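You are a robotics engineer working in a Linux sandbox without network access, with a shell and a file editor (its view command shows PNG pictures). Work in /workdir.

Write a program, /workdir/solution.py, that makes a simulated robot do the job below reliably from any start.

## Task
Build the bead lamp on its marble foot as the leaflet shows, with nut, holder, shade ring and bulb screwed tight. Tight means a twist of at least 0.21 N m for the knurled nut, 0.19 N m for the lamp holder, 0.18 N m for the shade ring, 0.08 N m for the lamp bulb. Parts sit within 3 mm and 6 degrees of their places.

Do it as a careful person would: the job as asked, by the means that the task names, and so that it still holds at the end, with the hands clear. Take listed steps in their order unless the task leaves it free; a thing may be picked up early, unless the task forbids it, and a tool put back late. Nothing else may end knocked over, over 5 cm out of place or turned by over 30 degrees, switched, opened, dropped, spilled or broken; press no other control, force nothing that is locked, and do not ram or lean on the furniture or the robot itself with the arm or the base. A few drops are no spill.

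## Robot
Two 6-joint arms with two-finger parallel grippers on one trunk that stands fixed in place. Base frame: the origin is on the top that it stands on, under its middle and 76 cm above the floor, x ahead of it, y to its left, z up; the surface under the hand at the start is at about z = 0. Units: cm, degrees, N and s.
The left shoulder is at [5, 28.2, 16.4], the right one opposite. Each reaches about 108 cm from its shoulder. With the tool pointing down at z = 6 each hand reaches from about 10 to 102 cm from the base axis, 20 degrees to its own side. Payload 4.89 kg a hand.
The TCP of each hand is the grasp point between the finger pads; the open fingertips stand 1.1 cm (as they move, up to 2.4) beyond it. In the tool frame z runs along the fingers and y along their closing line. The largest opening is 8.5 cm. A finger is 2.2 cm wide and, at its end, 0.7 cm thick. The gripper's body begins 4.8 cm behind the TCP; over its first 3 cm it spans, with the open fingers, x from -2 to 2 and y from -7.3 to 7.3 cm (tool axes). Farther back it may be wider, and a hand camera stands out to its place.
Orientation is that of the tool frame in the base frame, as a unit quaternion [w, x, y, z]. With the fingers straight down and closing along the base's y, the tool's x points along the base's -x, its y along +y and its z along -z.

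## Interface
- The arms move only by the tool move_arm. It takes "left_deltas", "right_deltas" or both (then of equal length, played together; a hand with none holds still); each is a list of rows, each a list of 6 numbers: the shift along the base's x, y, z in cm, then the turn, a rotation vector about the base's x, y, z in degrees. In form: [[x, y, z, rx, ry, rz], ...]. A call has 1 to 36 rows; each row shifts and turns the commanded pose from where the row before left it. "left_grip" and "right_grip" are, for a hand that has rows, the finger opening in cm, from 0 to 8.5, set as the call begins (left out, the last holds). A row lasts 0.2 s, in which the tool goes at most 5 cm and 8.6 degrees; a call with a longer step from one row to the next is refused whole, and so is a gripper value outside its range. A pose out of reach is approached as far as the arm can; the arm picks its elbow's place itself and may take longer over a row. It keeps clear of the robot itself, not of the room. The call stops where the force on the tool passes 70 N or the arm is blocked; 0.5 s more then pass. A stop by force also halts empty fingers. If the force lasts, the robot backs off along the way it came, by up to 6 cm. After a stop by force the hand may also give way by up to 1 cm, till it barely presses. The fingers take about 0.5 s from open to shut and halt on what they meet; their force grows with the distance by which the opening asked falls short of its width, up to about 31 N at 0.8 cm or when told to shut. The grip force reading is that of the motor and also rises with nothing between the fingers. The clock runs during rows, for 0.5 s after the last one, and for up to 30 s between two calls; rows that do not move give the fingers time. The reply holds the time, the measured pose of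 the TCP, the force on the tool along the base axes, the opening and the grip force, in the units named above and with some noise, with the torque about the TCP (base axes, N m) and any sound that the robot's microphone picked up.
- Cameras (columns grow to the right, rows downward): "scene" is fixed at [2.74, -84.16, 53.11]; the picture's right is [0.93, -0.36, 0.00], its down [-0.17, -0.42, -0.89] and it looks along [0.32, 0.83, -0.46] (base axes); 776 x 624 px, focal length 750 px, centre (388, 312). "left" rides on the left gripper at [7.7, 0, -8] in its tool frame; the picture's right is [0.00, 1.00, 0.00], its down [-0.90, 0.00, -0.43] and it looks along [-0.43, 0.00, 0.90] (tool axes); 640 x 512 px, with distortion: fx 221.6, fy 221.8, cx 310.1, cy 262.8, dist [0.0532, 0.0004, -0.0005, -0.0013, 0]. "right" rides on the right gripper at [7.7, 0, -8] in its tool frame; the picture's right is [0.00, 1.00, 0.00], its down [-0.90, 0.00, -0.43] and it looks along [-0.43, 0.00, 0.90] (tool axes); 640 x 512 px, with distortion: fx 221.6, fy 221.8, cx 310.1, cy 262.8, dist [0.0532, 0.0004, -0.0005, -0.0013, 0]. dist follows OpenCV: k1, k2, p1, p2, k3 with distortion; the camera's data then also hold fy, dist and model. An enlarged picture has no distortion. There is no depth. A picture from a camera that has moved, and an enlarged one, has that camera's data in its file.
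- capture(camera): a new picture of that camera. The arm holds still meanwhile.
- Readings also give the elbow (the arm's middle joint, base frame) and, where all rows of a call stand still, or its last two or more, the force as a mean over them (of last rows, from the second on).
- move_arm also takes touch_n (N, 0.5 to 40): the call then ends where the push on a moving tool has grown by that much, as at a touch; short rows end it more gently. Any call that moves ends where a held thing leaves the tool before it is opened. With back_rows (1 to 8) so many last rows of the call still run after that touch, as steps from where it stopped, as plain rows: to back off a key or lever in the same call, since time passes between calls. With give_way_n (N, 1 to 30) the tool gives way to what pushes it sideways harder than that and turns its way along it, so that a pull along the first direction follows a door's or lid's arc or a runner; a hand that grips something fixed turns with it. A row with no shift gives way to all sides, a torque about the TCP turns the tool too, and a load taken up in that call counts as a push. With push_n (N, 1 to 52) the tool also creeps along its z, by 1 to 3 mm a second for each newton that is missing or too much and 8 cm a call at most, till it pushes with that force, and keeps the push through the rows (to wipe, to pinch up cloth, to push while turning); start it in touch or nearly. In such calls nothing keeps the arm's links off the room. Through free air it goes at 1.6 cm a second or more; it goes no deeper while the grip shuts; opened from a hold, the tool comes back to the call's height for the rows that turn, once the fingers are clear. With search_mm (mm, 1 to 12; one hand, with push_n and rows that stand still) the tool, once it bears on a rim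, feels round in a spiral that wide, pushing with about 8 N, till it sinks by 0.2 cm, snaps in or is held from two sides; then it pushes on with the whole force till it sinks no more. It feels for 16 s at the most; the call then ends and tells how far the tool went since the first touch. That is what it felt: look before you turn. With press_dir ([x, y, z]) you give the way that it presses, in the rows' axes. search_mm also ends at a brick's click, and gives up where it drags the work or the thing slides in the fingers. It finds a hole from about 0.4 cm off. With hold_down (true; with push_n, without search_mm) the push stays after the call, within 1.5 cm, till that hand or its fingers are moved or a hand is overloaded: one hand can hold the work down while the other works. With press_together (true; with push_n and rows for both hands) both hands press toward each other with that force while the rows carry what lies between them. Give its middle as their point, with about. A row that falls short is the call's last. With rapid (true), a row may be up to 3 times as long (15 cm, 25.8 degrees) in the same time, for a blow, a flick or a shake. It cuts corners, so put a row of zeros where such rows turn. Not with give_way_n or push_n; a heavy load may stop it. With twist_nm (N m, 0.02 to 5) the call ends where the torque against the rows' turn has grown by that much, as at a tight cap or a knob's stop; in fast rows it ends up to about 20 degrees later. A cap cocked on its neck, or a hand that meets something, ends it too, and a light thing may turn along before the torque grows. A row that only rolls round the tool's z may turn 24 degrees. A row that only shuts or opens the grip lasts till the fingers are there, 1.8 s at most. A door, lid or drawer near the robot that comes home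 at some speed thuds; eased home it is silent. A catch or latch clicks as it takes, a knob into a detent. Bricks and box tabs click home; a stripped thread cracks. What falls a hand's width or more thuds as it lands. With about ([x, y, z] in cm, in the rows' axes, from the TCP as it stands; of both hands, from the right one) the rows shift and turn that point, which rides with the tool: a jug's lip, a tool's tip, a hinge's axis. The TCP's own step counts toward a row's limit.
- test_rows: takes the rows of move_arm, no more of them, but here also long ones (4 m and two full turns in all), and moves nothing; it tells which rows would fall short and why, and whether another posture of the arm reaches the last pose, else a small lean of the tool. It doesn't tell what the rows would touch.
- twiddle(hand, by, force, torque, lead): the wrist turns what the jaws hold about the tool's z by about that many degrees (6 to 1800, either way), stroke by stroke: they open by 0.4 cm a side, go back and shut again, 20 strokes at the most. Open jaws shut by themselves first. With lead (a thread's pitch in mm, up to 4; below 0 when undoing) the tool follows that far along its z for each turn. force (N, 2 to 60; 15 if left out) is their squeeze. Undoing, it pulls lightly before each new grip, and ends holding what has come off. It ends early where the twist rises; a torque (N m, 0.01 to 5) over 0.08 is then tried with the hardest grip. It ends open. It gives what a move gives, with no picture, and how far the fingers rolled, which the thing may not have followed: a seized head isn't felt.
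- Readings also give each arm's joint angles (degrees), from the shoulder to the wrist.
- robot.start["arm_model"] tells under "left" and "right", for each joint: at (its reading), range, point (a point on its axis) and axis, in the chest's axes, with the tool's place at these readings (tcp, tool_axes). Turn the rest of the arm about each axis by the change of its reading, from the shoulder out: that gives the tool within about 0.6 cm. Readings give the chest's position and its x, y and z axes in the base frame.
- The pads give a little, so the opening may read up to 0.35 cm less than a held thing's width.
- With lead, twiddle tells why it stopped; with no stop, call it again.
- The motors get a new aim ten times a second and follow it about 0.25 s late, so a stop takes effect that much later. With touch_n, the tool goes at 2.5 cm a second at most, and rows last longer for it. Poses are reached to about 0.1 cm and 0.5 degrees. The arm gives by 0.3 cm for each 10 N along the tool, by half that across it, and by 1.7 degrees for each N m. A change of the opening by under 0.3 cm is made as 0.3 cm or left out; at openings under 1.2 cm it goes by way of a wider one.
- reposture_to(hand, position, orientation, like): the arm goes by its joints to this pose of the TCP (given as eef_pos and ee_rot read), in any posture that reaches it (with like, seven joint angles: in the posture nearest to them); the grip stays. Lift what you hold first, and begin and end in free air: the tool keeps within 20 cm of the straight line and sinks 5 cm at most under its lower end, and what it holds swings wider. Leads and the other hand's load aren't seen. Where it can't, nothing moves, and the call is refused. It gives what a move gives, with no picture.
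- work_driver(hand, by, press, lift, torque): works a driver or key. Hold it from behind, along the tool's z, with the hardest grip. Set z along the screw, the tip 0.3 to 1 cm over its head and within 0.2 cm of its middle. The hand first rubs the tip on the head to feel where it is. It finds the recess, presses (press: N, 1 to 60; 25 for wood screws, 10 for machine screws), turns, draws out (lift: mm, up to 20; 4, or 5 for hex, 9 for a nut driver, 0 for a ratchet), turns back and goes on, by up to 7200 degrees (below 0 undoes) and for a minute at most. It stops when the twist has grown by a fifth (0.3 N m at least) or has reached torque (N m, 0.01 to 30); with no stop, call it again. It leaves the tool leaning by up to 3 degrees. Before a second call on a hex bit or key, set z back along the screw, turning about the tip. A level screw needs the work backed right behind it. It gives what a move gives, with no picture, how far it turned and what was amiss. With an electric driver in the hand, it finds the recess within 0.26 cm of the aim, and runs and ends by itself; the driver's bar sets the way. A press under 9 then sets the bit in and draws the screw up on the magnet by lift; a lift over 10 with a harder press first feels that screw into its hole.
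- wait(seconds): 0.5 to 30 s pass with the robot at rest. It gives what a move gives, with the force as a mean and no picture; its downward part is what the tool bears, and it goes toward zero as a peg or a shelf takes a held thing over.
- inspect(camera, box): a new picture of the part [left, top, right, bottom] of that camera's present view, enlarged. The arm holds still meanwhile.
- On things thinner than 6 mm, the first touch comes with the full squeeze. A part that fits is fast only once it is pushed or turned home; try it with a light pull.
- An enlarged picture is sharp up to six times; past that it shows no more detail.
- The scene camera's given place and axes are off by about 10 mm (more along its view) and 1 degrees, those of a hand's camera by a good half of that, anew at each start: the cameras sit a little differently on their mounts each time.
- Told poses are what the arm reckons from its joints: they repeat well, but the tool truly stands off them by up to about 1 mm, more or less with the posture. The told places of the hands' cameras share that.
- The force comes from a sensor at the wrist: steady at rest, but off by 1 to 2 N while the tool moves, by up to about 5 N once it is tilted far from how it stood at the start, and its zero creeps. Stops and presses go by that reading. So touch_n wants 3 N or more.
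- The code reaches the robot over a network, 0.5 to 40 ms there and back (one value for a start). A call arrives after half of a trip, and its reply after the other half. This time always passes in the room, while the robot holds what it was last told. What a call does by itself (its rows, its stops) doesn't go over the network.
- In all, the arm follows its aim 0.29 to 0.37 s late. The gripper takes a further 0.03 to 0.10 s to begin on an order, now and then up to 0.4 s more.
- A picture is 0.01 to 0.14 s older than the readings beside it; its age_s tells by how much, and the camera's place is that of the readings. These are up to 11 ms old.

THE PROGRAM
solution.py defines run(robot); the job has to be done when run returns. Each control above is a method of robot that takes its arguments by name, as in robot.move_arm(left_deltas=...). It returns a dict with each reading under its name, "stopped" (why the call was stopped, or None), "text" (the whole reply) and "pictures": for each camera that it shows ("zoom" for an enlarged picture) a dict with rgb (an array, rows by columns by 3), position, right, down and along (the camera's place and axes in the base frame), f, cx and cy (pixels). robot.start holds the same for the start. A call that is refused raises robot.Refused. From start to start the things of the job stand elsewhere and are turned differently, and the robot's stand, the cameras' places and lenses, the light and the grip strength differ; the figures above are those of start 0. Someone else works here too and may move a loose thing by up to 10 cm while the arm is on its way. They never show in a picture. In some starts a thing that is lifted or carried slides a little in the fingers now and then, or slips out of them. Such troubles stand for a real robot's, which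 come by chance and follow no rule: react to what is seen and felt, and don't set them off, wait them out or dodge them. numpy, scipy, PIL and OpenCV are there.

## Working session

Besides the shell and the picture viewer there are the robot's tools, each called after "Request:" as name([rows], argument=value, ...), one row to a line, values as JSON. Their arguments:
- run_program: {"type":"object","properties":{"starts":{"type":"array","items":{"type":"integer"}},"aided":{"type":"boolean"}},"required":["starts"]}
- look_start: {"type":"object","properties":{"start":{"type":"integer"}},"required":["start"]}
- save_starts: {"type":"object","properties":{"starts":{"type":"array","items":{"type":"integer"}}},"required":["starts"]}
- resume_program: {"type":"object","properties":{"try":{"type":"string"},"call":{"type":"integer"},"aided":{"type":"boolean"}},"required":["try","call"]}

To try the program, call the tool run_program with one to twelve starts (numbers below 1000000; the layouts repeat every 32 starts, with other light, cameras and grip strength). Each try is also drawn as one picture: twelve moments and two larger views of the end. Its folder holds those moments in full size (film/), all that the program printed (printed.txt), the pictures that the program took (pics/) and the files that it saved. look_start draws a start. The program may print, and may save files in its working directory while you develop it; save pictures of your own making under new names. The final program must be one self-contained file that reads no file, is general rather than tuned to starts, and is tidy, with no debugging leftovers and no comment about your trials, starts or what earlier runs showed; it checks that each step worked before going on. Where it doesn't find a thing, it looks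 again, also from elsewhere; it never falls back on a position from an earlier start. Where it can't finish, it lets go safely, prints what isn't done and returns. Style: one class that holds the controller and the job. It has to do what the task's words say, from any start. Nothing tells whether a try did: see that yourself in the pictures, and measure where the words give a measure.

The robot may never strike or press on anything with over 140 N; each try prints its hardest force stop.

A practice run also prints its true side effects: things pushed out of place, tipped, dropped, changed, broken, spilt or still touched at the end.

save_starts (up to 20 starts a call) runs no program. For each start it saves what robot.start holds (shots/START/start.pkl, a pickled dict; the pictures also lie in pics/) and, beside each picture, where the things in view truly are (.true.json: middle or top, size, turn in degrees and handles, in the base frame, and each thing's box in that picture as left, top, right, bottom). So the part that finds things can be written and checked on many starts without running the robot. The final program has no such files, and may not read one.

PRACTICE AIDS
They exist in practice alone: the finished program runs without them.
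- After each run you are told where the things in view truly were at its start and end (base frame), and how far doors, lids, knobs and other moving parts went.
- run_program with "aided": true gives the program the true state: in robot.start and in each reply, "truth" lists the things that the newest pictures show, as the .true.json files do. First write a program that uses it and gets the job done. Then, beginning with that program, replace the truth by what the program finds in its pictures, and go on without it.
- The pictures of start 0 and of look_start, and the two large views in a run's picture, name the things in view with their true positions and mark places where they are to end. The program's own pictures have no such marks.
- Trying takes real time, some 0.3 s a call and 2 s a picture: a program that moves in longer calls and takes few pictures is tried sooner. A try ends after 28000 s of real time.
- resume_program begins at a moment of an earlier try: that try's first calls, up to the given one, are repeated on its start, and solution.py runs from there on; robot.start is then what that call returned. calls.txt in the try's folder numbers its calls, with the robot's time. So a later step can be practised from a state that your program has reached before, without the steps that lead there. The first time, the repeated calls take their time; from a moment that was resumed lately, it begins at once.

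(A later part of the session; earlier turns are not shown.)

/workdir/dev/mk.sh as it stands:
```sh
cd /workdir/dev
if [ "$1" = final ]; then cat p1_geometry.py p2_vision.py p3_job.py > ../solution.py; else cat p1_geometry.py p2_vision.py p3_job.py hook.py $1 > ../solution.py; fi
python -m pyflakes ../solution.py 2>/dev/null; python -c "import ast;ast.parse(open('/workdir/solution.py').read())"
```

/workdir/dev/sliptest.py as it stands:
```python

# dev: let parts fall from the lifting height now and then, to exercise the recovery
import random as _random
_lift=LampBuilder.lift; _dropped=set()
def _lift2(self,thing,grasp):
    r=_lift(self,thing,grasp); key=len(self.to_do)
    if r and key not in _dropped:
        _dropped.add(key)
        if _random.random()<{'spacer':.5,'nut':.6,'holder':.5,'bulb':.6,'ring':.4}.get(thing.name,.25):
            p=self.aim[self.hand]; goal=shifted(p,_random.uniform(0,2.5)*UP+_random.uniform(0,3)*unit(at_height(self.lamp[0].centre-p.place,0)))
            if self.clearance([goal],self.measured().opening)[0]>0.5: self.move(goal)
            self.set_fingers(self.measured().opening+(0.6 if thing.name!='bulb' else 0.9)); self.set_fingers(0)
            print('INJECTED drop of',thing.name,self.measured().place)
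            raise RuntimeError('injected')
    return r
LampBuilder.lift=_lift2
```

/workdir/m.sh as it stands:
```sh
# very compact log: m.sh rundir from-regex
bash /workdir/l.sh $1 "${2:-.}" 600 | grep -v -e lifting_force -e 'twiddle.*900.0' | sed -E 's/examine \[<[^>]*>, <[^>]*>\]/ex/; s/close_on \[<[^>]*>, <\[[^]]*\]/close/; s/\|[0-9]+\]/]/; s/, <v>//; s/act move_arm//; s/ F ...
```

Request:
run_program(starts=[223,205,169], aided=true)

```text
start 223: the program ran to its end; ended at 730 s after 480 calls; force stops 0; side effects: none; picture: runs/036_start223/film.png
truly, at the start (base frame, cm): lamp collar middle [41.7, -12.8, 1.1], turned 83.0 degrees; oak bead middle [24.5, -27.0, 2.1], turned -89.0 degrees; lamp spacer middle [18.0, 6.8, 1.3], turned -166.0 degrees; teal bead middle [24.0, 4.7, 1.9], turned 61.0 degrees; lamp spacer middle [20.8, -8.9, 0.9], turned -62.0 degrees; red bead middle [16.9, 18.4, 1.4], turned 14.0 degrees; shade dish middle [24.7, -37.0, 1.4], turned -89.0 degrees; opal shade middle [37.1, -37.0, 4.5], turned -89.0 degrees; shade lid middle [36.9, -25.8, 2.2], turned -89.0 degrees; knurled nut middle [25.2, 25.4, 1.0], turned -59.0 degrees; lamp holder middle [16.4, 12.0, 2.1], turned -119.0 degrees; shade ring middle [22.1, -19.0, 1.6], turned -89.0 degrees; lamp bulb middle [29.3, -17.4, 3.6], turned -89.0 degrees; leaflet middle [59.8, -29.3, 13.3], turned -88.0 degrees; sugar bowl lid middle [50.7, 0.0, 7.6], turned 91.0 degrees; lid middle [65.7, 1.3, 10.7], turned 91.0 degrees
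truly, at the end (base frame, cm): lamp collar middle [31.8, -6.8, 2.4], turned 162.0 degrees; oak bead middle [24.5, -27.0, 2.1], turned -89.0 degrees; lamp spacer middle [18.0, 6.8, 1.3], turned -166.0 degrees; teal bead middle [24.0, 4.7, 1.9], turned 61.0 degrees; lamp spacer middle [20.8, -8.9, 0.9], turned -62.0 degrees; red bead middle [16.9, 18.4, 1.4], turned 14.0 degrees; shade dish middle [24.7, -37.0, 1.4], turned -89.0 degrees; opal shade middle [37.1, -37.0, 4.5], turned -89.0 degrees; shade lid middle [36.9, -25.8, 2.2], turned -89.0 degrees; knurled nut middle [40.9, 16.3, 0.5], turned -72.0 degrees; lamp holder middle [16.4, 12.0, 2.1], turned -119.0 degrees; shade ring middle [22.1, -19.0, 1.6], turned -89.0 degrees; lamp bulb middle [35.0, 7.2, 2.8], turned -89.0 degrees
.37  1.25] t21.6 s0.40>, <[25.38 25.36  3.6 ] yaw-0 lean0>] -> [<nut [25.16 25.32  1.  ] t20.3 s0.69>, <v>]  TRUE d[-0.04 -0.08  0.  ] t21
[671|1401] close_on [<nut [25.16 25.32  1.  ] t20.3 s0.69>, <[25.21 25.32  3.33] yaw-0 lean0>] -> True right o2.88 <nut [0.03 0.   2.33] t20.2 s0.69>
[678|1414]   act move_arm right [40.85, 16.17, 3.32] F [-0.2, 0.6, 0.5] Mz 0.01 o 2.88 stopped in row 12 (right hand): touch; the commanded pose now lies on the row's line, as far along as the tool got
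[685|1423] set_down [] -> None 
[690|1431] examine [<nut [40.82 16.17  0.5 ] t0.0 s0.40>, <[40.82 16.17  2.65] yaw-0 lean0>] -> [<nut [40.64 16.26  0.5 ] t0.0 s0.72>, <v>]  TRUE d[ 0.04 -0.04  0.  ] t0
[697|1441] close_on [<nut [40.64 16.26  0.5 ] t0.0 s0.72>, <[40.64 16.26  2.65] yaw15 lean0>] -> True right o2.75 <nut [0.   0.   2.11] t0.3 s0.72>
[703|1453] sight_load [False] -> <nut [-0.   -0.08  2.11] t0.3 s0.69>  TRUE d[ 0.01 -0.03  0.03] t0
GOT nut
[716|1475] set_down [] -> None 
cpu 105.303777158

start 205: the program ran to its end; ended at 481 s after 320 calls; force stops 0; side effects: none; picture: runs/036_start205/film.png
truly, at the start (base frame, cm): lamp collar middle [35.0, -15.9, 1.4], turned -90.0 degrees; oak bead middle [22.3, -26.1, 2.1], turned -90.0 degrees; lamp spacer middle [24.1, 7.8, 0.9], turned -154.0 degrees; teal bead middle [17.8, 2.3, 1.9], turned 139.0 degrees; lamp spacer middle [19.6, -4.8, 1.3], turned -90.0 degrees; red bead middle [15.7, 26.0, 1.5], turned 107.0 degrees; shade dish middle [22.3, -36.1, 1.4], turned -90.0 degrees; opal shade middle [34.2, -38.3, 4.5], turned 145.0 degrees; shade lid middle [34.7, -25.1, 2.2], turned -90.0 degrees; knurled nut middle [23.6, 26.2, 1.1], turned 101.0 degrees; lamp holder middle [19.7, 13.7, 2.4], turned -90.0 degrees; shade ring middle [20.0, -18.1, 1.6], turned -90.0 degrees; lamp bulb middle [27.3, -16.6, 3.6], turned -90.0 degrees; lid middle [64.0, 1.4, 10.7], turned 90.0 degrees; leaflet middle [54.2, -27.0, 13.3], turned -92.0 degrees; teapot lid middle [55.9, 20.7, 12.9], turned 110.0 degrees
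truly, at the end (base frame, cm): lamp collar middle [30.0, -6.1, 2.4], turned -135.0 degrees; oak bead middle [22.3, -26.1, 2.1], turned -90.0 degrees; lamp spacer middle [24.1, 7.8, 0.9], turned -154.0 degrees; teal bead middle [17.8, 2.3, 1.9], turned 139.0 degrees; lamp spacer middle [19.6, -4.8, 1.3], turned -90.0 degrees; red bead middle [15.7, 26.0, 1.5], turned 107.0 degrees; shade dish middle [22.3, -36.1, 1.4], turned -90.0 degrees; opal shade middle [34.2, -38.3, 4.5], turned 145.0 degrees; shade lid middle [34.7, -25.1, 2.2], turned -90.0 degrees; knurled nut middle [30.1, 16.8, 0.5], turned 108.0 degrees; lamp holder middle [19.7, 13.7, 2.4], turned -90.0 degrees; shade ring middle [20.0, -18.1, 1.6], turned -90.0 degrees; lamp bulb middle [35.1, 6.4, 1.3], turned -26.0 degrees
truly, parts that move: kettle lid turns from 0 (shut) to 82 (open) degrees: -0 at the start, -0 to -0 on the way, -0 at the end
.69>, <[23.73 26.3   3.41] yaw-0 lean0>] -> True right o2.77 <nut [0.04 0.   2.42] t23.9 s0.69>
[430|896]   act move_arm right [30.1, 16.96, 3.43] F [0.2, 0.0, 0.7] Mz 0.01 o 2.77 stopped in row 12 (right hand): touch; the commanded pose now lies on the row's line, as far along as the tool got
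[436|904] set_down [] -> None 
[441|914] examine [<nut [30.07 16.96  0.5 ] t0.0 s0.40>, <[30.07 16.96  2.65] yaw-0 lean0>] -> [<nut [29.89 16.99  0.5 ] t0.0 s0.71>, <v>]  TRUE d[-0.01  0.09  0.  ] t0
[448|927] close_on [<nut [29.89 16.99  0.5 ] t0.0 s0.71>, <[29.89 16.99  2.65] yaw-0 lean0>] -> True right o2.77 <nut [-0.03  0.    2.19] t0.2 s0.71>
[454|941] sight_load [False] -> <nut [-0.01  0.08  2.19] t0.2 s0.73>  TRUE d[-0.01  0.03 -0.05] t0
GOT nut
[461|959]   act move_arm right [30.07, 16.85, 2.67] F [0.3, 0.0, 0.9] Mz 0.0 o 2.77 stopped in row 12 (right hand): touch; the commanded pose now lies on the row's line, as far along as the tool got
[467|968] set_down [] -> None 
cpu 88.122106842

start 169: the program ran to its end; ended at 587 s after 375 calls; force stops 0; side effects: none; picture: runs/036_start169/film.png
truly, at the start (base frame, cm): lamp collar middle [35.7, -13.8, 1.4], turned -94.0 degrees; oak bead middle [22.4, -23.1, 2.1], turned -94.0 degrees; lamp spacer middle [26.1, 10.1, 0.9], turned -103.0 degrees; teal bead middle [21.5, 4.8, 1.9], turned -94.0 degrees; lamp spacer middle [17.3, -3.0, 1.1], turned -27.0 degrees; red bead middle [22.7, 22.9, 1.7], turned -94.0 degrees; shade dish middle [21.7, -33.1, 1.4], turned -94.0 degrees; opal shade middle [31.2, -39.6, 4.4], turned 175.0 degrees; shade lid middle [34.8, -23.0, 2.2], turned -94.0 degrees; knurled nut middle [23.1, 29.1, 1.3], turned -94.0 degrees; lamp holder middle [17.6, 16.1, 2.1], turned 128.0 degrees; shade ring middle [19.4, -13.4, 1.6], turned 141.0 degrees; lamp bulb middle [28.0, -14.0, 3.6], turned -94.0 degrees; teapot lid middle [58.9, 21.4, 12.9], turned 106.0 degrees; teapot middle [59.0, 21.1, 5.9], turned 106.0 degrees; lid middle [65.8, 1.6, 10.7],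 turned 86.0 degrees
truly, at the end (base frame, cm): lamp collar middle [31.4, -3.6, 2.4], turned -131.0 degrees; oak bead middle [22.4, -23.2, 2.1], turned -94.0 degrees; lamp spacer middle [26.1, 10.1, 0.9], turned -103.0 degrees; teal bead middle [21.5, 4.8, 1.9], turned -94.0 degrees; lamp spacer middle [17.3, -3.0, 1.1], turned -27.0 degrees; red bead middle [22.7, 22.9, 1.7], turned -94.0 degrees; shade dish middle [21.7, -33.1, 1.4], turned -94.0 degrees; opal shade middle [31.2, -39.7, 4.4], turned 175.0 degrees; shade lid middle [34.8, -23.0, 2.2], turned -94.0 degrees; knurled nut middle [34.4, 19.4, 0.5], turned -48.0 degrees; lamp holder middle [17.6, 16.1, 2.1], turned 128.0 degrees; shade ring middle [19.4, -13.4, 1.6], turned 141.0 degrees; lamp bulb middle [38.0, 12.1, 1.2], turned -96.0 degrees
truly, parts that move: kettle lid turns from 0 (shut) to 82 (open) degrees: -0 at the start, -0 to -0 on the way, -0 at the end
 None 
[525|1119] survey [] -> None ring(19,-13 t0 s0.81) nut(23,29 t17 s0.79) shade(31,-40 t12 s0.74) dish(22,-33 t1 s0.66) lid(35,-23 t2 s0.65) spacer(26,10 t15 s0.62) holder(17,16 t19 s0.61) red bead(23,23 t2 s0.61) spacer(17,-3 t43 s0.60) oak bead(22,-23 t0 s0.56) teal bead(21,5 t2 s0.56) bulb(37,10 t0 s0.40)
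[544|1147] examine [<nut [22.76 29.2   1.1 ] t16.8 s0.40>, <[22.79 29.17  3.4 ] yaw-45 lean0>] -> [<nut [22.91 29.11  1.3 ] t0.0 s0.74>, <v>]  TRUE d[-0.19  0.01  0.  ] t0
[552|1162] close_on [<nut [22.91 29.11  1.3 ] t0.0 s0.74>, <[22.91 29.11  3.45] yaw-45 lean0>] -> True right o2.88 <nut [-0.    0.    2.13] t0.1 s0.74>
[558|1175] sight_load [False] -> <nut [ 0.04 -0.02  2.13] t0.1 s0.73>  TRUE d[-0.12  0.01 -0.04] t0
GOT nut
[566|1191]   act move_arm right [34.27, 19.38, 2.64] F [-0.4, 0.5, 0.7] Mz 0.02 o 2.88 stopped in row 12 (right hand): touch; the commanded pose now lies on the row's line, as far along as the tool got
[572|1202] set_down [] -> None 
cpu 116.316023055
```

```bash
cd /workdir; for s in 223 205 169; do echo == $s; sed -n '/^LEFT bulb/,/GOT bulb\|FAILED/p' runs/036_start$s/printed.txt | grep -a -v -E "spot|survey" | sed -E 's/; the commanded.*//; s/(examine|close_on) .* ->/\1/; s/-> None <.*> TRUE/TRUE/; s/  +/ /g; s/\|[0-9]+//; s/F \[.*stopped//' | cut -c1-120 | head -30; done
```

```text
== 223
LEFT bulb
[236] look_again [<bulb [ 32.02 -13.33 1.78] t68.5 s0.62>] TRUE d[-0.08 0.07 -0.02] t67
[267] act move_arm left [30.04, -14.0, 3.95]  in row 11 (left hand): touch
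[269] shove [<bulb [ 32.02 -13.33 1.78] t68.5 s0.40>] -> True 
[287] look_again [<bulb [ 32.4 -13.27 1.79] t64.7 s0.68>] TRUE d[-0.1 0.03 0.09] t63
[315] act move_arm left [30.92, -14.7, 3.95]  in row 11 (left hand): touch
[317] shove [<bulb [ 32.4 -13.27 1.79] t64.7 s0.40>] -> True 
[342] look_again [<bulb [ 32.74 -13.23 1.81] t64.6 s0.70>] TRUE d[-0.16 -0.03 0.11] t63
[371] act move_arm left [32.64, -14.59, 4.0]  in row 14 (left hand): touch
[373] shove [<bulb [ 32.74 -13.23 1.81] t64.6 s0.40>] -> True 
[398] look_again [<bulb [ 34.19 -12.85 1.46] t72.9 s0.58>] TRUE d[-0.11 0.05 0.06] t71
[426] act move_arm left [32.31, -14.14, 3.74]  in row 10 (left hand): touch
[428] shove [<bulb [ 34.19 -12.85 1.46] t72.9 s0.40>] -> True 
Setback: the bulb could not be picked up
[460] look_again [<bulb [ 34.57 -12.69 1.4 ] t77.9 s0.55>] TRUE d[-0.13 0.01 0.1 ] t75
[493] shove [<bulb [ 34.57 -12.69 1.4 ] t77.9 s0.40>] -> True 
[518] look_again [<bulb [ 33.53 -11.03 3.6 ] t0.0 s0.22>] TRUE d[-5.77 0.67 2.4 ] t76
[523] look_again [<bulb [ 39.18 -11.64 1.28] t78.0 s0.58>] TRUE d[-0.12 0.06 0.08] t76
[530] examine [<bulb [ 39.27 -11.69 1.25] t74.1 s0.64>, <v>] TRUE d[-0.03 0.01 0.05] t76
[536] act move_arm left [40.34, -11.28, 3.02]  in row 10 (left hand): touch
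[536] close_on False left o4.05 None
[544] examine [<bulb [ 39.26 -11.68 1.32] t77.6 s0.63>, <v>] TRUE d[-0.04 0.02 0.12] t76
[552] act move_arm left [40.41, -11.25, 3.02]  in row 10 (left hand): touch
[552] close_on False left o4.05 None
[560] examine [<bulb [ 39.32 -11.69 1.15] t72.3 s0.64>, <v>] TRUE d[ 0.02 0.01 -0.05] t76
[568] close_on True left o3.12 <bulb [1.29 0. 2.22] t129.6 s0.64>
[584] set_down [] -> None 
[589] examine [<bulb [33.69 6.96 1.35] t77.5 s0.63>, <v>] TRUE d[-0.01 -0.04 0.05] t76
[597] close_on True left o1.4 <bulb [-2.22 0. 1.33] t102.5 s0.63>
[618] close_on True right o3.05 <bulb [0.03 0. 2.05] t0.1 s0.75>
== 205
LEFT bulb
[223] look_again [<bulb [ 30.35 -13.81 1.92] t78.9 s0.56>] TRUE d[ 0.05 -0.11 -0.08] t76
[254] act move_arm left [27.51, -13.96, 4.28]  in row 10 (left hand): touch
[256] shove [<bulb [ 30.35 -13.81 1.92] t78.9 s0.40>] -> True 
[282] look_again [<bulb [ 31.14 -14.07 2.04] t77.4 s0.58>] TRUE d[-0.06 0.03 0.04] t76
[289] examine [<bulb [ 31.22 -14.13 2. ] t78.3 s0.62>, <v>] TRUE d[ 0.02 -0.03 0. ] t76
[298] close_on True left o3.11 <bulb [1.38 0. 2.14] t123.7 s0.62>
[314] set_down [] -> None 
[318] examine [<bulb [35.22 7.79 1.26] t77.0 s0.52>, <v>] TRUE d[ 0.02 -0.01 -0.04] t76
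[327] close_on True left o1.4 <bulb [-2.24 0. 1.38] t102.8 s0.52>
[347] close_on True right o3.08 <bulb [-0.02 0. 2.12] t0.2 s0.68>
[356] hand_over [] -> None 
[361] sight_load [False] -> <bulb [-0.12 0.09 2.29] t0.8 s0.58> TRUE d[-0.09 0.02 -0.07] t1
GOT bulb
== 169
LEFT bulb
[203] look_again [<bulb [ 31.55 -10.26 1.96] t76.8 s0.64>] TRUE d[-0.15 0.04 0.06] t76
[234] act move_arm left [28.61, -10.52, 4.19]  in row 9 (left hand): touch
[236] shove [<bulb [ 31.55 -10.26 1.96] t76.8 s0.40>] -> True 
[261] look_again [<bulb [ 32.1 -10.14 1.59] t66.4 s0.55>] TRUE d[ 0. 0.06 -0.31] t75
[289] act move_arm left [31.0, -11.49, 3.8]  in row 12 (left hand): touch
[291] shove [<bulb [ 32.1 -10.14 1.59] t66.4 s0.40>] -> True 
[315] look_again [<bulb [ 32.8 -10.02 1.62] t67.4 s0.45>] TRUE d[-0.1 -0.02 0.02] t68
[348] shove [<bulb [ 32.8 -10.02 1.62] t67.4 s0.40>] -> True 
[373] look_again [<bulb [32.33 -8.22 3.6 ] t0.0 s0.29>] TRUE d[-4.67 0.78 2.4 ] t76
[378] look_again [<bulb [36.96 -8.97 1.19] t72.8 s0.46>] TRUE d[-0.04 0.03 -0.01] t76
[384] examine [<bulb [37.07 -9. 1.07] t71.8 s0.61>, <v>] TRUE d[ 0.07 0. -0.13] t76
[393] close_on True left o3.11 <bulb [1.33 0. 2.09] t130.4 s0.61>
[409] set_down [] -> None 
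[414] examine [<bulb [36. 10.24 1.14] t72.0 s0.60>, <v>] TRUE d[ 0. -0.06 -0.16] t76
[422] close_on True left o1.37 <bulb [-2.2 0. 1.34] t107.8 s0.60>
[443] close_on True right o3.08 <bulb [0.01 0. 2.08] t0.2 s0.71>
[451] hand_over [] -> None 
[456] sight_load [False] -> <bulb [ 0.12 -0.01 2.15] t4.5 s0.58> TRUE d[-0.07 -0.05 -0.04] t4
GOT bulb
```

```bash
cd /workdir/dev; bash mk.sh sliptest.py; cp p1_geometry.py p1_037.py; cp p2_vision.py p2_037.py; cp p3_job.py p3_037.py
```

```text
(no output)
```

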